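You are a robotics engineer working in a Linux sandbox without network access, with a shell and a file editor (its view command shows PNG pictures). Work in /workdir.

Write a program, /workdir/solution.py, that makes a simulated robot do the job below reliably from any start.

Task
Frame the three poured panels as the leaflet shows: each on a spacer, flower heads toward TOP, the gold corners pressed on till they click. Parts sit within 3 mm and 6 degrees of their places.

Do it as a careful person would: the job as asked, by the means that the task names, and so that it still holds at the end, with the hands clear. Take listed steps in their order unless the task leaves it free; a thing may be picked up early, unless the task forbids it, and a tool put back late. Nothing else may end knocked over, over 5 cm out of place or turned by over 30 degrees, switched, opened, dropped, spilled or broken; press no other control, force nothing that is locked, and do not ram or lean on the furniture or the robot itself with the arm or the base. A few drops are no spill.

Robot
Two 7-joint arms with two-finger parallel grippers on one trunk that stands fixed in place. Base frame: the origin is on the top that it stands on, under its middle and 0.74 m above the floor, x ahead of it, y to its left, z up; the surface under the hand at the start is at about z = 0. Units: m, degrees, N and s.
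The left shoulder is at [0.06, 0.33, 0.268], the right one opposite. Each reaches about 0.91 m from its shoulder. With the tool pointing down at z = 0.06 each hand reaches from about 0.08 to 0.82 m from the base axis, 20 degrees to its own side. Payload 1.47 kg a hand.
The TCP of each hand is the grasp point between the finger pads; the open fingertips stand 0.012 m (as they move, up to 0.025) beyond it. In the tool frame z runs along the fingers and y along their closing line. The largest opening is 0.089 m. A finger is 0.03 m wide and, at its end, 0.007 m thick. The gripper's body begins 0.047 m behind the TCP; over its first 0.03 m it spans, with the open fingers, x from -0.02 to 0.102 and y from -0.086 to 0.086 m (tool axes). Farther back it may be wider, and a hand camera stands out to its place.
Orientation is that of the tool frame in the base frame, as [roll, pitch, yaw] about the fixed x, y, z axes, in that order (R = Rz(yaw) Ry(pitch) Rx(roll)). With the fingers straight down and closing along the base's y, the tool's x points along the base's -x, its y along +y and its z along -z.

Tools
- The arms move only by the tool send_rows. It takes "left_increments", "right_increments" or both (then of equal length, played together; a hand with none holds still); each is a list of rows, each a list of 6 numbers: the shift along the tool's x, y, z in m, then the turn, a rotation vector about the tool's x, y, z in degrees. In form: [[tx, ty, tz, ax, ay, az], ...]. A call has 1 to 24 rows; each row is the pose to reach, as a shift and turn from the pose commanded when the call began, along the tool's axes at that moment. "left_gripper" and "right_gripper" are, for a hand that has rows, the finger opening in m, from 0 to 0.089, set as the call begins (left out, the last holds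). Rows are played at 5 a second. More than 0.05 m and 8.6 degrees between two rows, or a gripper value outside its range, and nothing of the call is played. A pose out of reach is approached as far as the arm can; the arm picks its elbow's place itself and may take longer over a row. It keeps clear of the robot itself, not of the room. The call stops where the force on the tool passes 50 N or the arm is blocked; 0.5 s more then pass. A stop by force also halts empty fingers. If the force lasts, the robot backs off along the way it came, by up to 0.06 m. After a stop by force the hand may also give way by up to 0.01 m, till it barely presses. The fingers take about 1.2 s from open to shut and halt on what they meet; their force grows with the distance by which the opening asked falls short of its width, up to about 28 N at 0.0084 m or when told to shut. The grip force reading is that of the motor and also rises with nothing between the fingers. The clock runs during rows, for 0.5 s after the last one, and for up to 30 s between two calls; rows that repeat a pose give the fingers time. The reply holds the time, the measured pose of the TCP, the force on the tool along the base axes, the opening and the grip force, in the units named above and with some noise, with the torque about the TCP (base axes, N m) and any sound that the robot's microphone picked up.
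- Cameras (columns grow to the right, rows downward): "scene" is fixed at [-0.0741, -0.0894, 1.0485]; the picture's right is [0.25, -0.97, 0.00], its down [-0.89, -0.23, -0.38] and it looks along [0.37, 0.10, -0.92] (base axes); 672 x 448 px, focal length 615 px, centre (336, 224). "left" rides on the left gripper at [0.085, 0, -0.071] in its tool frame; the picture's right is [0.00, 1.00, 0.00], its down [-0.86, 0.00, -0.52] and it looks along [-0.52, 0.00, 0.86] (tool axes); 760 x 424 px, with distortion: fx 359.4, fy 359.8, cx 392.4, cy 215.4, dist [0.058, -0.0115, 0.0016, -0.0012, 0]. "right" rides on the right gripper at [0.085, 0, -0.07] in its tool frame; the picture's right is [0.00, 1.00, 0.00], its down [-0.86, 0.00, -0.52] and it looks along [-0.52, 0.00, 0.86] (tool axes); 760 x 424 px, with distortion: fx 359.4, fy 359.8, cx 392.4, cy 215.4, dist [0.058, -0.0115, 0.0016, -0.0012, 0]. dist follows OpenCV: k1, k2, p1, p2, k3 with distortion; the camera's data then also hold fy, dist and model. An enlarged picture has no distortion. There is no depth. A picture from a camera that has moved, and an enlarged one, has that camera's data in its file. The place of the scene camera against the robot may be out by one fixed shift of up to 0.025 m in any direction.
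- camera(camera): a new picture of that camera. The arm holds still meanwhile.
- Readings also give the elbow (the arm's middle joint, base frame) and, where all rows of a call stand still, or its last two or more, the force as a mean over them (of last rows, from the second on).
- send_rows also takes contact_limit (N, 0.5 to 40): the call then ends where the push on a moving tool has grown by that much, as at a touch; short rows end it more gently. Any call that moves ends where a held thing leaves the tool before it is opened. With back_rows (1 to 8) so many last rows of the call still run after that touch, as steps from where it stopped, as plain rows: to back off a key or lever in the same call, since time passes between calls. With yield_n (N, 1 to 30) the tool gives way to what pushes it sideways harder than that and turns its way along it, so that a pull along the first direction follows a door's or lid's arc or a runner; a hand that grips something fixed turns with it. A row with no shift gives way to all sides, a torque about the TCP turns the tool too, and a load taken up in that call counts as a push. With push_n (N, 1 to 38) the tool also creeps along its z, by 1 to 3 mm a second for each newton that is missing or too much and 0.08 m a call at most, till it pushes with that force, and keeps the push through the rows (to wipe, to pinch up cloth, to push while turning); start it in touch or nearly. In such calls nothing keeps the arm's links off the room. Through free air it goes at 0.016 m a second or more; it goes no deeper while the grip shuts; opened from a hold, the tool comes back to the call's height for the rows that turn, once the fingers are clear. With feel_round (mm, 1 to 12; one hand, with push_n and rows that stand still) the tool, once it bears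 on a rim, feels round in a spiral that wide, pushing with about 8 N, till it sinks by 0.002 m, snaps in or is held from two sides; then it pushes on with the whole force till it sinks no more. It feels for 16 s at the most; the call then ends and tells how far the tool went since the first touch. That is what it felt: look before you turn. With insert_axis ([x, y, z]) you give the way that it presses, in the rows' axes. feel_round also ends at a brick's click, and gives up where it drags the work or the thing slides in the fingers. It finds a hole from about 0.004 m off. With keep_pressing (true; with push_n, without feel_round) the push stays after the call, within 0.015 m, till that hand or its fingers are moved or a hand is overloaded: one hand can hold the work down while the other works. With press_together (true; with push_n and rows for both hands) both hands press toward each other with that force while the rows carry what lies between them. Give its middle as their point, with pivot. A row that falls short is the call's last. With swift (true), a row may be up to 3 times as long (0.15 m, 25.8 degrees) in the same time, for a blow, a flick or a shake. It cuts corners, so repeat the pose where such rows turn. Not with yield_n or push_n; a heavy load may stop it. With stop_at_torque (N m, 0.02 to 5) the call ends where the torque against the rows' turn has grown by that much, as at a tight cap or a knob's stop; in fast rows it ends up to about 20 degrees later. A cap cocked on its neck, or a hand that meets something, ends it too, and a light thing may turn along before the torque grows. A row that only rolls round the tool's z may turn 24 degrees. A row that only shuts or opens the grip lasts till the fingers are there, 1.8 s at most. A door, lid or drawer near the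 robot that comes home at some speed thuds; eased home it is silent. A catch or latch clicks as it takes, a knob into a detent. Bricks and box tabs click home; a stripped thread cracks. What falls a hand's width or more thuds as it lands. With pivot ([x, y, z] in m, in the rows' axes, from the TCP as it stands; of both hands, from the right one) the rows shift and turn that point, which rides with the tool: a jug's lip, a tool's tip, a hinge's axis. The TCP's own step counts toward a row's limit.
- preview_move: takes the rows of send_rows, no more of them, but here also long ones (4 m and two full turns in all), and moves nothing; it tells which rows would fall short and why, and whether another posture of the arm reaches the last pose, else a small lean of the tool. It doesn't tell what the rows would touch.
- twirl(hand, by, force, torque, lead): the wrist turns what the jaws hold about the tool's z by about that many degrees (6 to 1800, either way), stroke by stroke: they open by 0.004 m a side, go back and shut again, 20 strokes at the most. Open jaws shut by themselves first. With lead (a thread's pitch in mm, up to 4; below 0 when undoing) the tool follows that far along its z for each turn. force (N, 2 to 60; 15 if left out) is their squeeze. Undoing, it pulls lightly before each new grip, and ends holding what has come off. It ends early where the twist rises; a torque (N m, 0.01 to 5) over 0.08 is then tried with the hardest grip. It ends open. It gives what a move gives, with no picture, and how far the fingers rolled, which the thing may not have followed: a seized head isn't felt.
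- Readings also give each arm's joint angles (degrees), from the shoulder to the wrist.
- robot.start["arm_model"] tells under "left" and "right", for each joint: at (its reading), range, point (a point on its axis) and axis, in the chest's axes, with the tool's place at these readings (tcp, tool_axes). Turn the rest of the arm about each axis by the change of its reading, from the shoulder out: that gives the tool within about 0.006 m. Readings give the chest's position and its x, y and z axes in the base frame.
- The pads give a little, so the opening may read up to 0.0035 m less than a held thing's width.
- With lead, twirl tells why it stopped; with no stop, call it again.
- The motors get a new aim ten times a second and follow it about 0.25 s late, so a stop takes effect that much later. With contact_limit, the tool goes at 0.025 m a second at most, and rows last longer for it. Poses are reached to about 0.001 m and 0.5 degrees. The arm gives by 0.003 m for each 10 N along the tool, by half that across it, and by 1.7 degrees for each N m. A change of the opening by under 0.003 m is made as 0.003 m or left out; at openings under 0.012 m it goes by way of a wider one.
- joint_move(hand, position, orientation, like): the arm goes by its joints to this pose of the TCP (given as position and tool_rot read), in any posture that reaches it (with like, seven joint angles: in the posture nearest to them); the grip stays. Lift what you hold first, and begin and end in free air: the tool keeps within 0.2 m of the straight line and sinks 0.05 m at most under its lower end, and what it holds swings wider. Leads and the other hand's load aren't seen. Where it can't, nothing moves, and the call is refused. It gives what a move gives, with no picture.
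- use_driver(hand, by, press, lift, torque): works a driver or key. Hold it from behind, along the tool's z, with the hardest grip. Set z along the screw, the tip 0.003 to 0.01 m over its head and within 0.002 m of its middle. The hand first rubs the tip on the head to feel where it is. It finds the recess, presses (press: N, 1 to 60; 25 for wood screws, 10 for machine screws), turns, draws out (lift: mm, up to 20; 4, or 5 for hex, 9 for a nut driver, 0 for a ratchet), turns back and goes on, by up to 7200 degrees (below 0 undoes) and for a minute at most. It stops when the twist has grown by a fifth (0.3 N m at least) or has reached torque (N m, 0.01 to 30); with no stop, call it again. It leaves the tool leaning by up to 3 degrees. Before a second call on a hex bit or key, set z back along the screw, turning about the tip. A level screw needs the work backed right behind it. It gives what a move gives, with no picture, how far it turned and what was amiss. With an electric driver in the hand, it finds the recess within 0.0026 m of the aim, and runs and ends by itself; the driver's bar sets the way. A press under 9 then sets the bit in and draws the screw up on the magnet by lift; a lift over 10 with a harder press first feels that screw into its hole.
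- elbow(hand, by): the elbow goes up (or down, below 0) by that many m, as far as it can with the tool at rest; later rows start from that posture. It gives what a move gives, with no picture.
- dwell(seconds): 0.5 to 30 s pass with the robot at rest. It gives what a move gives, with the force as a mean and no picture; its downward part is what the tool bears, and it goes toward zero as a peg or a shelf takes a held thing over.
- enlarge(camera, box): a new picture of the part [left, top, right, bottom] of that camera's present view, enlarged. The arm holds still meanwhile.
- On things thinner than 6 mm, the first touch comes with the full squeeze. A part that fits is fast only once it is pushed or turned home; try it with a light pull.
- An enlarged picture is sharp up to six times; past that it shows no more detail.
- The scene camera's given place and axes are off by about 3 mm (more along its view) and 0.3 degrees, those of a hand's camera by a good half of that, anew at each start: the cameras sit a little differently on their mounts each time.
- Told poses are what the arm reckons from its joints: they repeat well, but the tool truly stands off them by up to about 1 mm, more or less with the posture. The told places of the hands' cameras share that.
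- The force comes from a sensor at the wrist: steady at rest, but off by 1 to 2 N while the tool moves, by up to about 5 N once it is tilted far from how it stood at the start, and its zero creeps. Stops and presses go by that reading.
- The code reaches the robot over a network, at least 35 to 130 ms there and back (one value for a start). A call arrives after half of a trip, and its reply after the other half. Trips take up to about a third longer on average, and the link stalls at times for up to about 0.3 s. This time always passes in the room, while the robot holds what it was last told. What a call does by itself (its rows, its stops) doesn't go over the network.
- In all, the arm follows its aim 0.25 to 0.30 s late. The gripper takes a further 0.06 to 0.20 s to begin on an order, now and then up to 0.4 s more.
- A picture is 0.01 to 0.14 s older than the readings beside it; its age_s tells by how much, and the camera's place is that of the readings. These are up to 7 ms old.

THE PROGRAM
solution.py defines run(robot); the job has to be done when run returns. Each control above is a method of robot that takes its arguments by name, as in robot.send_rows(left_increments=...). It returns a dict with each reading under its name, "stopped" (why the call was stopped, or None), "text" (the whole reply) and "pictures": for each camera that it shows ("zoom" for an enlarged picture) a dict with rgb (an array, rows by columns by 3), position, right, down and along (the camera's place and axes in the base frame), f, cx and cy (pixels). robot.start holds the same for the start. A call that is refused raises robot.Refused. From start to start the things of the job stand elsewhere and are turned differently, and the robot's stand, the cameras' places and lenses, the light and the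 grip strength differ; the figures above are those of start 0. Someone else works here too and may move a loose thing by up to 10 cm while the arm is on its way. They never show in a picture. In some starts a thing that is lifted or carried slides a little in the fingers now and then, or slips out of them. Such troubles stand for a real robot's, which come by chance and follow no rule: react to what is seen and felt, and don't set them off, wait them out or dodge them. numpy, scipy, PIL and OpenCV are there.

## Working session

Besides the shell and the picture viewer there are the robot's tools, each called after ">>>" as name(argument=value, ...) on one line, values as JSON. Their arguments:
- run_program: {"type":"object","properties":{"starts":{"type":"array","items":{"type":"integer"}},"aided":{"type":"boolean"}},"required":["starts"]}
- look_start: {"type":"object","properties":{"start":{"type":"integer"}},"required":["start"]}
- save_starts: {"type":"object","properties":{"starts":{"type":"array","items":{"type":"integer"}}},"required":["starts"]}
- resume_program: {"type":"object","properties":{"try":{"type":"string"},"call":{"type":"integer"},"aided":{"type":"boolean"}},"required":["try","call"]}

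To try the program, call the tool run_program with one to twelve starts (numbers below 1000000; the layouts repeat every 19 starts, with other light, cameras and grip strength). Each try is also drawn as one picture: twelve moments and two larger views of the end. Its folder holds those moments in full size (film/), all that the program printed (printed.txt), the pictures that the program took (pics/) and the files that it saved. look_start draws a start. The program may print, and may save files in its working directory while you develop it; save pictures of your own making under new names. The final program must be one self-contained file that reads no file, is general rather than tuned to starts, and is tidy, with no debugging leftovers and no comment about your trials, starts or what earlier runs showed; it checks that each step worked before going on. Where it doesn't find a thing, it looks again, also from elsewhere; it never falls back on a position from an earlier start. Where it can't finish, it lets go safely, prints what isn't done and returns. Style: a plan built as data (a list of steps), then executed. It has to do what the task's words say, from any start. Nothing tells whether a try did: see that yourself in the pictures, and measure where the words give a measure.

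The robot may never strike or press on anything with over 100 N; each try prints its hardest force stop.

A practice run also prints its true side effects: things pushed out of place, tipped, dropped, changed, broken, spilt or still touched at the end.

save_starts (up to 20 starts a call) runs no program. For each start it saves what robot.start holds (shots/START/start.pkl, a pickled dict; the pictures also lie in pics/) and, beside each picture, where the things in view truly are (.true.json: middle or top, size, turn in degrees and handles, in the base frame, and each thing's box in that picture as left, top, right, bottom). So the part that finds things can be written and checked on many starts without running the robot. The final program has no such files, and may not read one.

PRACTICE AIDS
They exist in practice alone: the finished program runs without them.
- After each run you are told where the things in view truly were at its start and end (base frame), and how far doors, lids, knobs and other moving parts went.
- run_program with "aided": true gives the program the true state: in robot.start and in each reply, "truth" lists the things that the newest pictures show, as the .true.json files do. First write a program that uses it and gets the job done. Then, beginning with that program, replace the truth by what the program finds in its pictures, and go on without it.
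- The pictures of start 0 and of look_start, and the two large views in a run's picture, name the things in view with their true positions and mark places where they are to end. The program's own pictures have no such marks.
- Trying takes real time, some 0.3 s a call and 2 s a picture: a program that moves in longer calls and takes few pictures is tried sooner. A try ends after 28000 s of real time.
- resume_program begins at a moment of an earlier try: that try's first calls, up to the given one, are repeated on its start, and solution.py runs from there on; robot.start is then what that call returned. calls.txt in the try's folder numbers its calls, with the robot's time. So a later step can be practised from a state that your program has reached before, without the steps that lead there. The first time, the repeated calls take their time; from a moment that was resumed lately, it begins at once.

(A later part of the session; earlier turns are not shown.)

```bash
cd /workdir; cat src/40_find.py
```

```text
# ------------------------------------------------------------ finding things

CLEAR_LEAD = 0.4  # a flower's direction counts as seen from here on
CELL = 0.002
GRID = np.stack(np.meshgrid(np.arange(0.05, 0.62, CELL), np.arange(-0.90, 0.72, CELL),
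                            indexing="ij"), -1)


def overhead(views, tints, heights):
    """Where things of these colours stand, as a map over GRID, and where that is known.

    A cell counts only as far as the colour shows above it at every height,
    which takes the perspective out.
    """
    total, weights = np.zeros((2, *GRID.shape[:2]), np.float32)
    for view in views:
        colour = np.max([view.tints[tint] for tint in tints], 0)
        places = [view.project(np.dstack([GRID, np.full(total.shape, z)])) for z in heights]
        steepness = 1 / (1 + ((GRID - view.eye[:2]) ** 2).sum(2) / view.eye[2] ** 2)
        weight = steepness ** 6 * np.min([sample(view.free, uv) for uv in places], 0)
        total += weight * np.min([sample(colour, uv) for uv in places], 0)
        weights += weight
    return total / (weights + 1e-9), weights > 1e-4


def cover(points):
    """The cells of GRID within the points' hull."""
    cells = (np.asarray(points)[:, :2] - GRID[0, 0]) / CELL
    hull = cv2.convexHull((cells[:, ::-1] * 16).astype(np.int32))
    return cv2.fillConvexPoly(np.zeros(GRID.shape[:2], np.uint8), hull, 1, shift=4) > 0


def stencil(size, yaw, rim=0.005):
    """A kernel that scores a rectangle's inside against a rim on each of its sides."""
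    reach = int((np.hypot(*size[:2]) / 2 + 2 * rim) / CELL)
    x, y = np.mgrid[-reach:reach + 1, -reach:reach + 1] * CELL
    cos, sin = np.cos(np.radians(yaw)), np.sin(np.radians(yaw))
    along, across = x * cos + y * sin, y * cos - x * sin

    def patch(middle, half):
        area = (ramp(half[0] - np.abs(along - middle[0]), -CELL / 2, CELL / 2)
                * ramp(half[1] - np.abs(across - middle[1]), -CELL / 2, CELL / 2))
        return area / area.sum()

    a, b, out = size[0] / 2, size[1] / 2, CELL + rim / 2
    rims = sum(patch((s * (a + out), 0), (rim / 2, b)) + patch((0, s * (b + out)), (a, rim / 2))
               for s in (-1, 1))
    return (patch((0, 0), (a, b)) - rims / 4).astype(np.float32)


def rectangles(ground, size, least):
    """Places where a rectangle of this size lies on the map, as (score, x, y, yaw)."""
    if ground.max() < least:
        return []
    left, top, width, height = cv2.boundingRect((ground >= least).astype(np.uint8))
    window = np.s_[max(top - 8, 0):top + height + 8, max(left - 8, 0):left + width + 8]
    yaws = np.linspace(0, 180, int(18 + 300 * size[0]), endpoint=False)
    scores = np.array([cv2.filter2D(ground[window], -1, stencil(size, yaw),
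                                    borderType=cv2.BORDER_CONSTANT) for yaw in yaws])
    best = scores.max(0)
    peaks = np.argwhere((best >= least) & (best == cv2.dilate(best, np.ones((7, 7)))))
    return [(best[i, j], *GRID[window][i, j], yaws[scores[:, i, j].argmax()]) for i, j in peaks]


@dataclass(eq=False)
class Part:
    kind: Kind
    pose: np.ndarray

    @property
    def solid(self):
        return apply(self.pose, block(self.kind.size))

    @property
    def girdle(self):
        """Points all round its sides."""
        ring = block(self.kind.size)[[0, 2, 6, 4]] + (0, 0, self.kind.size[2] / 2)
        return apply(self.pose, np.linspace(ring, np.roll(ring, 1, 0), 12).reshape(-1, 3))

    def distance(self, other):
        return norm(self.pose[:2, 3] - other.pose[:2, 3])

    def gap(self, points):
        """How far the nearest of the points stays outside it."""
        half = np.array(self.kind.size) / 2
        return (np.abs(apply(inv(self.pose), points) - (0, 0, half[2])) - half).max(1).min()


def disc(width):
    return cv2.getStructuringElement(cv2.MORPH_ELLIPSE, (int(width / CELL) | 1,) * 2)


def without_cloth(views):
    """The cells that aren't part of something gold-coloured and far larger than a corner."""
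    gold, _ = overhead(views, ["gold"], (0.010,))
    _, labels, stats, _ = cv2.connectedComponentsWithStats((gold > 0.4).astype(np.uint8))
    large = 1 + np.flatnonzero(stats[1:, cv2.CC_STAT_AREA] * CELL ** 2 > 0.008)
    cloth = cv2.dilate(np.isin(labels, large).astype(np.uint8), disc(0.024))
    return cv2.morphologyEx(cloth, cv2.MORPH_CLOSE, disc(0.05)) == 0


def find_parts(views, kinds, known=()):
    """The loose parts in these pictures, the surest first. Known parts are left out."""
    taken = np.zeros(GRID.shape[:2], np.uint8)
    for part in known:
        taken |= cover(part.solid) & (part.kind not in PANELS)
    allowed = without_cloth(views) & (cv2.dilate(taken, disc(0.006)) == 0)
    found = []
    for kind in kinds:
        ground, _ = overhead(views, [kind.tint], (0.005, min(kind.size[2], 0.024) - 0.002))
        if kind in PANELS:
            ground = cv2.morphologyEx(ground, cv2.MORPH_CLOSE, disc(0.026))
        else:
            ground *= allowed
        least = 0.6 if kind.tint == "warm" else 0.45  # glare takes a share of what is glossy
        places = sorted(rectangles(ground, kind.size, least), reverse=True)
        found += [(score, Part(kind, frame((x, y, TRAY_FLOOR), yaw)))
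                  for score, x, y, yaw in (places[:1] if kind in PANELS else places)]
    parts = []
    for _, part in sorted(found, key=lambda item: -item[0]):
        cells = cover(part.solid)
        if part.kind in PANELS or taken[cells].mean() < 0.3:
            parts.append(part)
            taken |= cells & (part.kind not in PANELS)
    return parts


def find_board(views, last=None, panelled=False):
    """The board's rough pose, with y toward the word TOP; None if it isn't in sight.

    Once parts may hide the word, the last pose tells which way round it lies.
    Once all panels are on it, they show it better than its own outline does.
    """
    paints = [panel.tint for panel in PANELS]
    if last is None:
        ground, _ = overhead(views, ["dark"], (BOARD_SIZE[2],))
        found = rectangles(ground, BOARD_SIZE, 0.65)
    else:
        size, tints, gap = BOARD_SIZE, ["dark", "warm", *paints], 0.014
        if panelled:
            size, tints, gap = TRIPTYCH_SIZE, paints, 0.04
        ground, _ = overhead(views, tints, size[2:])
        ground *= norm(GRID - last[:2, 3], axis=2) < 0.35
        found = rectangles(cv2.morphologyEx(ground, cv2.MORPH_CLOSE, disc(gap)), size, 0.5)
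    if not found:
        return None
    _, x, y, yaw = max(found)
    poses = [frame((x, y, 0), yaw + turn) for turn in (0, 180)]
    if last is None:
        return min(poses, key=lambda pose: ground[cover(apply(pose, box(*TOP_MARK)))].mean())
    return max(poses, key=lambda pose: pose[:3, 0] @ last[:3, 0])


def shape_of(kind):
    return [(bevelled(kind.size), kind.tint, 1)]


PEG_SHAPES = ([(peg(*place, 0.0029, 0.0235), "warm", 1) for place in FRAME_PEGS]
              + [(peg(*place, 0.0027, 0.0222), "warm", 1) for place in SPACER_PEGS])
RIM_SHAPES = [(block(BOARD_SIZE), "dark", 0.25)]


def fit_board(view, pose, hidden=(), slack=(0.003, 0.003, 0, 0, 0, 0.5)):
    """Fits the board, or gives None. The pegs lead, since shadows blur the outline from afar."""
    pegs = fit(view, PEG_SHAPES, pose, slack, (12, 8, 5, 3), hidden)
    if len(pegs.edges.weights) >= 10 and pegs.share < 0.5:
        return None
    return fit(view, PEG_SHAPES + RIM_SHAPES, pegs.pose, slack, (3, 3), hidden)


def fit_held(view, load):
    """Fits the part between the fingers, which may have slid along the pads."""
    kinds, pitch = [load.kind], 3
    if load.kind.upright is CORNER:  # in shade its sides look brown
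        kinds, pitch = [load.kind, replace(load.kind, tint="warm")], 0.3
    fits = [fit(view, shape_of(kind), view.tool @ load.pose, (0.004, 0.0005, 0.004, 0, pitch, 0.3))
            for kind in kinds]
    return max(fits, key=lambda found: found.count)


def settle(view, part):
    """Fits a part seen from straight above, at each height and in each way that it may lie.

    Gives the part as found, and the share of its outline that the picture bears out.
    """
    upright = part.kind.upright
    ways, pitch = [(upright, frame())], 3
    if upright is CORNER:
        ways, pitch = ways + [(LYING, frame()), (LYING, frame(yaw=90))], 0
    elif upright in MOULDINGS:
        ways += [(SIDEWAYS[upright], frame())]
    elif upright in PANELS:  # glare may have hidden one end
        ways += [(upright, frame((x, 0, 0))) for x in (-0.02, -0.01, 0.01, 0.02)]
    middle, fits = apply(part.pose, (0, 0, part.kind.size[2] / 2)) - view.eye, []
    for (kind, offset), height in product(ways, (TRAY_FLOOR, 0.016, 0.030, 0.044)):
        x, y, _ = view.eye + middle * (height + kind.size[2] / 2 - view.eye[2]) / middle[2]
        found = fit(view, shape_of(kind), frame((x, y, height), yaw_of(part.pose)) @ offset,
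                    (0.005, 0.005, 0.003, 0, pitch, 8), (10, 7, 5, 3, 3))
        fits.append((found.share - 3 * (height - TRAY_FLOOR), Part(kind, found.pose)))
    share, part = max(fits, key=lambda item: item[0])
    if part.pose[2, 3] < 0.010 and abs(part.pose[2, 0]) < 0.07:
        part.pose = frame((*part.pose[:2, 3], TRAY_FLOOR), yaw_of(part.pose))
    top = part.pose @ frame((0, 0, part.kind.size[2]))
    if part.kind in PANELS:
        lead = crown(view, top)
        part.pose = part.pose @ frame(yaw=180 * (lead < 0))
        share *= abs(lead) > CLEAR_LEAD
    elif part.kind is CORNER and hollow(view, top) > 0.6:
        part.kind = INVERTED
    elif part.kind in MOULDINGS and drilled(view, top, part.kind):
        part.kind = UPTURNED[upright]
    return part, share


def crown(view, face):
    """How clearly the flower's head lies toward the x of a panel's face, from -1 to 1.

    The head's white crown has sharp edges, which glare hasn't.
    """
    along, across = np.meshgrid(np.linspace(-0.066, 0.066, 133), np.linspace(-0.025, 0.025, 51))
    uv = view.project(apply(face, np.dstack([along, across, 0 * along])))
    white = cv2.GaussianBlur(sample(view.rgb, uv).min(2), (0, 0), 0.7)
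    edges = (np.gradient(white, axis=1) ** 2 * sample(view.free, uv)).mean(0)
    edges = np.convolve(edges, np.ones(9), "same") + 1e-9
    ahead, behind = edges[along[0] > 0].max(), edges[along[0] < 0].max()
    return (ahead - behind) / (ahead + behind)


def hollow(view, face):
    """How much darker a face is in its middle; the face's pose has z as its normal."""
    angles = np.linspace(0, 2 * np.pi, 24, endpoint=False)
    circle = np.c_[np.cos(angles), np.sin(angles), 0 * angles]

    def darkness(middle):
        spot, ring = (view.mean("light", apply(face, middle + r * circle)) for r in (0.0015, 0.0055))
        return 1 - spot / max(ring, 0.01)

    offsets = np.arange(-0.004, 0.0041, 0.001)
    return max(darkness(middle) for middle in box(offsets, offsets, (0,)))


def drilled(view, face, kind):
    """Whether this face of a moulding shows one of the holes, which lie near its ends."""
    hole = kind.size[0] / 2 - 0.029
    contrast = max(hollow(view, face @ frame((x, 0, 0))) - hollow(view, face @ frame((0.7 * x, 0, 0)))
                   for x in (-hole, hole))
    note("holes", None, round(contrast, 2))
    return contrast > 0.3
```

```bash
cd /workdir; cat src/50_hand.py
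```

```text
# -------------------------------------------------------------------- hands

WIDE_OPEN = 0.089
CARRY_HEIGHT = 0.11
SHOULDER_HEIGHT = 0.268
WRIST = (0, 0, -0.247)  # in the tool frame
# With the elbow up: how far the tool is from the shoulder, and joints 2, 4 and 6 for that.
POSTURES = np.array([(0.18, -65, 178, 66), (0.27, -33, 164, 49), (0.36, -14, 149, 45),
                     (0.55, 21, 106, 53), (0.64, 40, 77, 64), (0.71, 62, 39, 79)])
POSTS = np.array([(0.06, 0.33), (0.02, 0), (0.06, -0.33)])  # the robot's columns and its mast
LEAFLET_LEAN = 0.73  # the leaflet stands at the back and leans away by this much
BODY = np.vstack([box((-0.02, 0.04), (-0.06, 0.06), (-0.047,)), box((0.11,), (-0.03, 0.03), (-0.055,)),
                  box((-0.015, 0.015), (-0.03, 0.03), (0.025,))])


class Trouble(Exception):
    """Something went amiss, and the step has to be begun anew."""


def route(start, goal):
    """The stances to a goal: long ways and turns are made in the open, and the way down last."""
    leave, arrive = (lifted(stance, max(CARRY_HEIGHT - stance[2], 0)) for stance in (start, goal))
    if abs(start[3] - goal[3]) < 30 and norm(start[:2] - goal[:2]) < 0.15:
        return [arrive, goal]
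    turns = [stance_at(np.clip(x, 0.30, 0.35), y, z, heading)
             for x, y, z, heading, _, _ in (leave, arrive)]
    return [*turns, arrive, goal]


class Hand:
    """One arm with its gripper and camera."""

    def __init__(self, robot, side):
        self.robot, self.side = robot, side
        self.sign = 1 if side == "left" else -1
        self.shoulder = np.array([0.06, 0.33 * self.sign])
        self.sounds = []
        self.read(robot.start)
        self.aim = self.pose
        self.mount = inv(self.pose) @ camera_pose(robot.start["pictures"][side])
        self.mount_fix = np.eye(4)
        self.white = None
        self.load = None    # the part that it holds, placed in the tool frame
        self.origin = None  # the stance at which it took that part
        self.failed = []    # stances that didn't work

    def read(self, reply):
        roll, pitch, yaw = reply[f"{self.side}_tool_rot"]
        self.pose = frame(reply[f"{self.side}_position"], yaw, pitch, roll)
        self.wrist = reply[f"{self.side}_joint angles"][6]
        self.opening = reply[f"{self.side}_grip_width"]
        self.stopped = reply.get("stopped")
        self.sounds += re.findall(r"\b(snap|click|pop)\b", reply.get("text", "").partition("heard:")[2])

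    def outward(self, stance):
        """The heading at which the wrist is amid its range."""
        x, y = stance[:2] - self.shoulder
        return 180 + np.degrees(np.arctan2(y, x))

    def unwound(self, stance, near=None):
        """The same stance, with the heading that the wrist gets to it by."""
        stance = np.array(stance, float)
        near = self.outward(stance) if near is None else near
        stance[3] = near + wrap(stance[3] - near)
        return stance

    @property
    def stance(self):
        stance = stance_of(self.aim)
        return self.unwound(stance, self.outward(stance) + self.sign * self.wrist)

    def in_steps(self, stances, shift, turn):
        steps, last = [], self.stance
        for stance in stances:
            change = stance - last
            count = int(np.ceil(max(norm(change[:3]) / shift, norm(change[3:]) / turn) - 1e-3))
            steps += [last + change * (k + 1) / count for k in range(count)]
            last = stance
        return steps or [last]

    def rows(self, stances):
        rows, last = [], np.zeros(3)
        for stance in stances:
            twist = twist_of(inv(self.aim) @ tool_pose(stance))
            other_way = twist[3:] * (1 - 360 / max(norm(twist[3:]), 1e-9))
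            last = min(twist[3:], other_way, key=lambda turn: norm(turn - last))
            rows.append([*map(float, twist[:3]), *map(float, last)])
        return {f"{self.side}_increments": rows}

    def preview(self, stances):
        return self.robot.preview_move(**self.rows(stances))["text"]

    def can_stand(self, stance):
        """Whether any posture of the arm reaches the stance and the way down to it."""
        heights = np.arange(stance[2], max(stance[2], CARRY_HEIGHT) + 0.01, 0.03)
        texts = (self.preview([self.unwound(lifted(stance, z - stance[2]))]) for z in heights)
        return all("fall short" not in text or "another posture" in text for text in texts)

    def send(self, steps, opening=None, **options):
        if opening is not None:
            options[f"{self.side}_gripper"] = float(opening)
        self.read(self.robot.send_rows(**self.rows(steps), **options))
        goal = tool_pose(steps[-1])
        error = twist_of(inv(goal) @ self.pose)
        arrived = not self.stopped and norm(error[:3]) < 0.005 and norm(error[3:]) < 2.5
        self.aim = goal @ nudge(error / 2) if arrived else self.pose
        return arrived

    def go(self, stance, shift=0.04, **options):
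        """Goes straight to a stance nearby; False if it was stopped or fell short."""
        stance = self.unwound(stance, self.stance[3])
        for _ in range(2):
            steps = self.in_steps([stance], shift, 8)
            steps.append(steps[-1])
            arrived = all(self.send(steps[k:k + 24], **options) for k in range(0, len(steps), 24))
            if arrived or self.stopped:
                break
        return arrived

    def swing(self, stance):
        """Goes to a stance by the joints, which keeps the arm from winding itself up."""
        outward, pose = self.outward(stance), tool_pose(stance)
        reach = norm(stance[:2] - self.shoulder)
        second, fourth, sixth = (np.interp(reach, POSTURES[:, 0], p) for p in POSTURES.T[1:])
        like = [self.sign * (180 - outward), second, 0, fourth, 0, sixth,
                self.sign * (stance[3] - outward)]
        angles = Rotation.from_matrix(pose[:3, :3]).as_euler("xyz", degrees=True)
        try:
            self.read(self.robot.joint_move(hand=self.side, position=pose[:3, 3].tolist(),
                                            orientation=angles.tolist(),
                                            like=[float(angle) for angle in like]))
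        except self.robot.Refused:
            self.stopped = None
            return False
        self.aim = self.pose if self.stopped else pose
        return not self.stopped

    def travel(self, stance, opening=None):
        """Goes to a stance anywhere; False if it can't be reached."""
        if not self.rise():
            return False
        if opening is not None and abs(opening - self.opening) > 0.003:
            self.set_opening(opening)
        *way, goal = route(self.stance, self.unwound(stance))
        for step in self.in_steps(way, 0.25, 360):
            if not self.swing(self.unwound(step)) and self.stopped:
                return False
        if norm(twist_of(inv(self.aim) @ tool_pose(way[-1])) * (100, 100, 100, 1, 1, 1)) > 1:
            straight = self.in_steps([self.unwound(way[-1], self.stance[3])], 0.1, 20)
            if "fall short" in self.preview(straight) or not self.go(way[-1]):
                return False
        return goal[2] >= CARRY_HEIGHT or self.go(goal)

    def carrying(self, pose):
        """The stance that has the held part at this pose."""
        return self.unwound(stance_of(pose @ inv(self.load.pose)), self.stance[3])

    def rise(self):
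        """Goes up to the carrying height; straight up, unless the robot itself is in the way."""
        missing = CARRY_HEIGHT - self.stance[2]
        return (missing < 0.01 or self.go(lifted(self.stance, missing))
                or (not self.stopped and self.retreat()))

    def retreat(self):
        """Goes gently up and into the open, as far as the arm can."""
        _, y, _, heading, _, _ = self.stance
        return self.go(stance_at(0.33, y + 0.05 * self.sign, 0.2, heading), contact_limit=15)

    def set_opening(self, opening):
        self.read(self.robot.send_rows(**{f"{self.side}_increments": [[0] * 6],
                                          f"{self.side}_gripper": float(opening)}))

    def picture(self):
        return self.robot.camera(camera=self.side)["pictures"][self.side]

    def view(self, picture=None):
        return View(picture or self.picture(), self.mount, self.mount_fix, self.white, self.opening)

    def park(self):
        stance = stance_at(0.26, 0.62 * self.sign, 0.22, 90 * self.sign)
        if norm(self.pose[:3, 3] - stance[:3]) < 0.02 or self.travel(stance):
            return True
        self.retreat()
        return self.travel(stance)

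    def strain(self, stance):
        """How awkward a stance is: far off, cramped, at the wrist's end, or close to something."""
        pose = tool_pose(stance)
        arm = apply(pose, WRIST) - (*self.shoulder, SHOULDER_HEIGHT)
        reach = norm(arm)
        twist = abs(wrap(stance[3] - self.outward(stance)))
        body = apply(pose, BODY)
        leaflet = (body[:, 0] - LEAFLET_LEAN * body[:, 2]).max()
        post = norm(body[:, None, :2] - POSTS, axis=2).min()
        other_shoulder = norm(stance[:2] - self.shoulder * (1, -1))
        failures = sum(norm(old[:2] - stance[:2]) < 0.008 and norm(wrap(old[3:] - stance[3:])) < 12
                       for old in self.failed)
        return ((reach / 0.6) ** 4 + 12 * ramp(reach, 0.68, 0.74)
                + 8 * ramp(reach, 0.21, 0.19) + ramp(norm(arm[:2]), 0.27, 0.17)
                + 0.3 * (twist / 180) ** 2 + ramp(twist, 160, 178)
                + 3 * ramp(leaflet, 0.46, 0.56) + 4 * ramp(post, 0.11, 0.04)
                + 1.5 * ramp(other_shoulder, 0.23, 0.14) + 3 * failures)
```

```bash
cd /workdir; sed -n 1,350p src/60_job.py
```

```text
# -------------------------------------------------------------------- grips

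TIP_LEANS = (60, -30)  # the hand leans from one to the other to tip a corner over
ROLL = 44              # it rolls by so much to put a moulding on its edge
QUARTERS = (0, 90, 180, 270)
LEANS = (0, 15, -15, 30, -25)
LEAST_ROOM = 0.0015    # beside the shut fingers
LEAST_BITE = 0.005


def pinch(pose, lean, width):
    """The stance that has the middle of its fingertips at the pose's origin."""
    return stance_of(pose @ frame(pitch=lean) @ frame((0, 0, fingertip(width))) @ FINGERS_DOWN)


def tip_drop(lean):
    """How far a leaning fingertip's edge hangs below its middle."""
    return 0.015 * abs(np.sin(np.radians(lean)))


def grasp(part, shift=0, lean=0):
    """The stance that takes a part across its width."""
    kind = part.kind
    tips = (-kind.hold - shift, 0, kind.size[2] - kind.bite + tip_drop(lean))
    return pinch(part.pose @ frame(tips), lean, kind.size[1])


@dataclass(frozen=True)
class Way:
    """A way to carry a part: the hand, its turns to the part and to the place, and the grip."""
    hand: Hand
    first: int
    second: int
    shift: float
    lean: float

    def held(self, part):
        """The part with its x along the hand's heading."""
        kind = CROSSWISE if part.kind is LYING and self.first % 180 else part.kind
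        return Part(kind, part.pose @ frame(yaw=self.first))

    def grasp(self, part):
        return grasp(part, self.shift, self.lean)

    def room(self, part, others):
        """The gap between other parts and the shut fingers, which thicken toward the hand."""
        held = self.held(part)
        width = held.kind.size[1]
        fingers = [(x, side * (width / 2 + share * (0.007 + 0.4 * up)), fingertip(width) - up)
                   for x, side, share, up in product((-0.015, 0, 0.015), (-1, 1), (0.3, 1),
                                                     np.arange(0, 0.025, 0.005))]
        points = apply(tool_pose(self.grasp(held)), fingers)
        return min([other.gap(points) for other in others if other.distance(part) < 0.25], default=1)


@dataclass(frozen=True, eq=False)
class Option:
    """The stances that a hand must reach to do a thing, and what else speaks against it."""
    hand: Hand
    stances: tuple
    drawback: float
    plan: object = None

    @property
    def cost(self):
        return self.drawback + sum(map(self.hand.strain, self.stances))


def lookout(part, turn):
    """The stance whose camera has the whole of a part straight below, between open fingers."""
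    pose, size = frame(part.pose[:3, 3], yaw_of(part.pose) + turn), part.kind.size
    x, y, z = apply(pose, (0.056 - max(size[turn % 180 > 0] / 2 - 0.055, 0), 0, 0))
    return stance_at(x, y, max(z, TRAY_FLOOR) + 0.106 + 0.16 * size[0], yaw_of(pose), 20)


def on_top(part, turn, lean):
    """The stance with the shut fingertips, or their lower edge, amid a part's top."""
    back = 0.015 * np.cos(np.radians(lean)) * np.sign(lean)
    tips = frame(yaw=turn) @ frame((-back, 0, part.kind.size[2] + tip_drop(lean)))
    return pinch(part.pose @ tips, lean, 0)


def tipping(part, leans):
    """The stances that take a corner at one lean and set it down at the other, and how far it goes."""
    length, width, height = part.kind.size
    first, second = (tip_drop(lean) + 0.004 for lean in leans)
    along = np.sign(leans[0]) * (second - length / 2)
    take, put = (pinch(part.pose @ frame((along, 0, up)), lean, width)
                 for up, lean in zip((first, second), leans))
    return take, put, along + np.sign(leans[0]) * (first - height / 2)


def rolled(part, angle):
    """The part rolled about a lower edge, toward its y if the angle is positive."""
    edge = frame((0, np.sign(angle) * part.kind.size[1] / 2, 0))
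    return Part(part.kind, part.pose @ edge @ frame(roll=-angle) @ inv(edge))


def overturning(kind, place):
    """The stances that it takes to turn a corner or a moulding over at a place."""
    if kind.upright is CORNER:
        return tipping(Part(LYING, place), TIP_LEANS)[:2]
    return tuple(grasp(rolled(Part(SIDEWAYS[kind.upright], place), angle)) for angle in (-ROLL, ROLL))


def take(hand, part, stance, opening):
    """Takes hold of a part. Fingers that meet something on the way down grip higher, if they can."""
    if not hand.travel(lifted(stance, 0.045), opening=opening):
        hand.failed.append(stance)
        raise Trouble(f"the {hand.side} hand can't get to the {part.kind.name}")
    hand.go(stance, contact_limit=6)
    if hand.pose[2, 3] - stance[2] > part.kind.bite - LEAST_BITE:
        hand.failed.append(stance)
        note("bump", hand, hand.pose[:3, 3] - stance[:3], hand.stopped)
        raise Trouble(f"the fingers can't get round the {part.kind.name}")
    hand.set_opening(0)
    if abs(hand.opening - part.kind.size[1]) > 0.003:
        note("grip", hand)
        hand.set_opening(max(opening, min(hand.opening + 0.008, WIDE_OPEN)))
        raise Trouble(f"the fingers missed the {part.kind.name}")
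    x, _, z, _, pitch, _ = stance_of(inv(hand.pose) @ part.pose)
    hand.load = Part(part.kind, frame((x, 0, z), pitch=pitch) @ FINGERS_DOWN)
    hand.origin = stance_of(hand.pose)


def check_grip(hand):
    if hand.opening < hand.load.kind.size[1] - 0.004:
        name, hand.load = hand.load.kind.name, None
        raise Trouble(f"the {name} slipped out of the fingers")


def follow_load(hand, view):
    """Brings the held part's place in the fingers up to date."""
    found = fit_held(view, hand.load)
    note("hover", hand, view, found)
    if found.share < 0.55:
        raise Trouble(f"the {hand.load.kind.name} isn't held as it should be")
    hand.load.pose = inv(view.tool) @ found.pose


def carry(hand, stance):
    arrived = hand.travel(stance)
    check_grip(hand)
    if not arrived:
        hand.failed.append(stance)
        raise Trouble(f"the {hand.side} arm can't carry the {hand.load.kind.name} there")


def release(hand, gap):
    hand.set_opening(hand.opening + gap)
    hand.load = None
    hand.rise()


def set_down(hand, stance):
    """Lowers the held part till it stands, and lets go."""
    if hand.go(lifted(stance, 0.012), contact_limit=6):
        hand.go(lifted(stance, -0.008), contact_limit=4, shift=0.002)
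    note("set", hand, hand.pose[:3, 3] - stance[:3])
    release(hand, 0.008)


def look_aslant(hand, stance):
    if not hand.travel(stance, WIDE_OPEN):
        raise Trouble(f"the {hand.side} camera can't get to look from the side")
    return hand.view()


def tip_over(hand, part):
    """Tips a corner a quarter turn, toward its hole."""
    leans = TIP_LEANS
    if part.kind is LYING:
        view = look_aslant(hand, lifted(tipping(part, leans[::-1])[0], 0.06))
        end = part.pose @ frame((-LYING.size[0] / 2, 0, LYING.size[2] / 2), pitch=90)
        if hollow(view, end) < 0.45:
            leans = leans[::-1]
    first, second, along = tipping(part, leans)
    take(hand, part, first, part.kind.size[1] + 0.014)
    arrived = hand.go(lifted(first, 0.03)) and hand.go(lifted(second, 0.03))
    check_grip(hand)
    if not arrived:
        raise Trouble(f"the {hand.side} arm can't tip the corner")
    set_down(hand, second)
    part.kind = CORNER if part.kind is LYING else LYING
    part.pose = part.pose @ frame((along, 0, 0))


def roll_over(hand, part):
    """Rolls a moulding onto its edge, toward its holes; the upper finger then pushes it over."""
    upright, (_, width, height), side = part.kind.upright, part.kind.size, 1
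    if part.kind is SIDEWAYS[upright]:
        view = look_aslant(hand, stance_of(tool_pose(grasp(rolled(part, ROLL))) @ frame((0, 0, -0.07))))
        if not drilled(view, part.pose @ frame((0, width / 2, height / 2), roll=-90), upright):
            side = -1
    take(hand, part, grasp(part), width + 0.014)
    arc = [hand.carrying(rolled(part, side * angle).pose) for angle in np.linspace(0, ROLL, 12)]
    arrived = hand.send([lifted(stance, 0.005) for stance in arc + arc[-1:]])
    check_grip(hand)
    if not arrived:
        raise Trouble(f"the {hand.side} arm can't roll the {upright.name}")
    hand.go(lifted(arc[-1], -0.004), 0.002, contact_limit=3)
    note("roll", hand, side, (hand.pose[:3, 3] - arc[-1][:3]) * 1000)
    onward = side * part.pose[:2, 1]
    pushed = shifted(hand.stance, *onward * 0.012)
    hand.load = None
    hand.send(hand.in_steps([pushed], 0.001, 8) + [shifted(pushed, *onward * 2 * up, up)
                                                   for up in np.linspace(0.0015, 0.012, 8)],
              width + 0.003)
    hand.rise()
    part.kind = upright if part.kind is SIDEWAYS[upright] else SIDEWAYS[upright]
    part.pose = part.pose @ frame((0, side * (width + height) / 2, 0))


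def enter_frame(hand, place):
    """Brings a moulding down between its two corners.

    There is hardly any play, so its far end goes in first and is held against that
    corner while the near end follows.
    """
    kind = hand.load.kind
    length = kind.size[0]
    for along, far, near, shift in ((-0.003, 0.010, 0.022, 0.02), (-0.003, -0.007, 0.005, 0.004),
                                    (0.0003, -0.007, 0.005, 0.002), (0.0015, -0.007, -0.006, 0.002),
                                    (0.0002, -0.009, -0.009, 0.002)):
        far_end = frame((length / 2 + along, 0, kind.entry + far - kind.seat),
                        pitch=np.degrees((near - far) / length))
        hand.go(hand.carrying(place @ far_end @ frame((-length / 2, 0, 0))), shift, contact_limit=8)
        note("enter", hand, place)


def insert(hand, place):
    """Lowers the held part onto its pegs or its spacer; True if it went down all the way."""
    kind, home = hand.load.kind, hand.carrying(place)
    if kind in MOULDINGS:
        enter_frame(hand, place)
    else:
        hand.go(lifted(home, kind.entry + 0.005 - kind.seat), contact_limit=6)
    hand.go(lifted(home, -0.003), 0.002, contact_limit=5)
    note("down", hand, home)
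    check_grip(hand)
    for radius in (0.001, 0.002, 0.003):
        left = hand.pose[2, 3] - home[2]
        if not 0.0025 < left < 0.0135:
            break
        circle = [(radius * np.cos(a), radius * np.sin(a)) for a in np.arange(12) * np.pi / 5]
        hand.send([shifted(home, x, y, left) for x, y in circle + [(0, 0)] * 3], push_n=5)
        note("circle", hand, home)
    check_grip(hand)
    return hand.pose[2, 3] - home[2] < 0.003


def press(hand, top, forces):
    """Presses with each force in turn till something clicks; gives the height felt, above top."""
    heard = len(hand.sounds)
    for force in forces:
        if hand.go(lifted(top, 0.004), contact_limit=5):
            hand.send(hand.in_steps([lifted(hand.stance, -0.022)], 0.001, 8), contact_limit=force)
        note("press", hand, top)
        if hand.sounds[heard:]:
            break
    height = hand.pose[2, 3] - top[2]
    hand.rise()
    return height


# ------------------------------------------------------------------ the job

SURVEY = {"right": (-0.705, -0.525, -0.345, -0.165), "left": (0.485, 0.305, 0.125)}
SURVEY_SHIFTS = ((0, 0), (0.04, 0.045), (-0.03, -0.045))  # no two surveys in a row see the same
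HOVER = 0.072  # height of a held part's underside while it and its place are measured
TRIES = 10     # for each step
FRAME = Kind("frame", (*BOARD_SIZE[:2], FRAME_TOP), "dark", 0, 0, 0)


class Job:
    """What is known of the table, and the work on it."""

    def __init__(self, robot):
        self.hands = [Hand(robot, side) for side in SURVEY]
        self.uncalibrated = list(self.hands)
        self.survey_shifts = cycle(SURVEY_SHIFTS)
        self.board = None
        self.loose = []
        self.put_in = []        # the steps whose part has been left in its place
        self.done = []          # those of them that have passed their check
        self.spare_room = None  # where the spacers and panels lay; parts are stood up there

    def place_of(self, step):
        return self.board @ frame((step.x, step.y, step.kind.seat), step.yaw)

    @property
    def in_sight(self):
        """The steps put in, but for spacers that a panel covers."""
        covered = [step.x for step in self.put_in if step.kind in PANELS]
        return [step for step in self.put_in if not (step.kind is SPACER and step.x in covered)]

    @property
    def placed(self):
        return [Part(step.kind, self.place_of(step)) for step in self.in_sight]

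    def others(self, part):
        return [other for other in self.loose if other is not part] + self.placed

    # ---- reaching

    def clear_for(self, hand):
        for other in self.hands:
            if other is not hand and not other.park():
                raise Trouble(f"the {other.side} arm can't get out of the way")

    def easiest(self, options, purpose):
        """The easiest option that is in reach."""
        for _ in range(16):
            option = min(options, key=lambda option: option.cost)
            hand = option.hand
            self.clear_for(hand)
            beyond = [stance for stance in option.stances
                      if hand.strain(stance) > 1 and not hand.can_stand(stance)]
            if not beyond:
                return option
            hand.failed += beyond
        raise Trouble(f"no arm can {purpose}")

    def visit(self, options, opening, purpose):
        """Goes to the first stance of the easiest option that the arm finds a way to."""
        for _ in range(4):
            option = self.easiest(options, purpose)
            if option.hand.travel(option.stances[0], opening):
                return option
            note("visit", option.hand, purpose, option.stances[0])
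            option.hand.failed.append(option.stances[0])
        raise Trouble(f"no arm can {purpose}")

    def look_at(self, part, wanted_hand, wanted_turn):
        """Brings a camera straight above a part, if possible the hand and the turn wanted."""
        options = [Option(hand, (lookout(part, turn),),
                          2 * (hand is not wanted_hand) + abs(wrap(turn - wanted_turn, 180)) / 90
                          + (turn != wanted_turn) / 2)
                   for hand, turn in product(self.hands, QUARTERS)]
        return self.visit(options, WIDE_OPEN, f"get above the {part.kind.name}").hand

    def above(self, part, wanted_hand):
        """Brings shut fingertips above a part; gives the hand and the stance that touches it."""
        options = []
        for hand, turn, lean in product(self.hands, QUARTERS, LEANS):
            top = on_top(part, turn, lean)
            drawback = abs(lean) / 8 + (hand is not wanted_hand)
            drawback += abs(wrap(top[3] - hand.stance[3])) / 360
            options.append(Option(hand, (lifted(top, 0.02), top), drawback))
        option = self.visit(options, 0, f"touch the {part.kind.name}")
```

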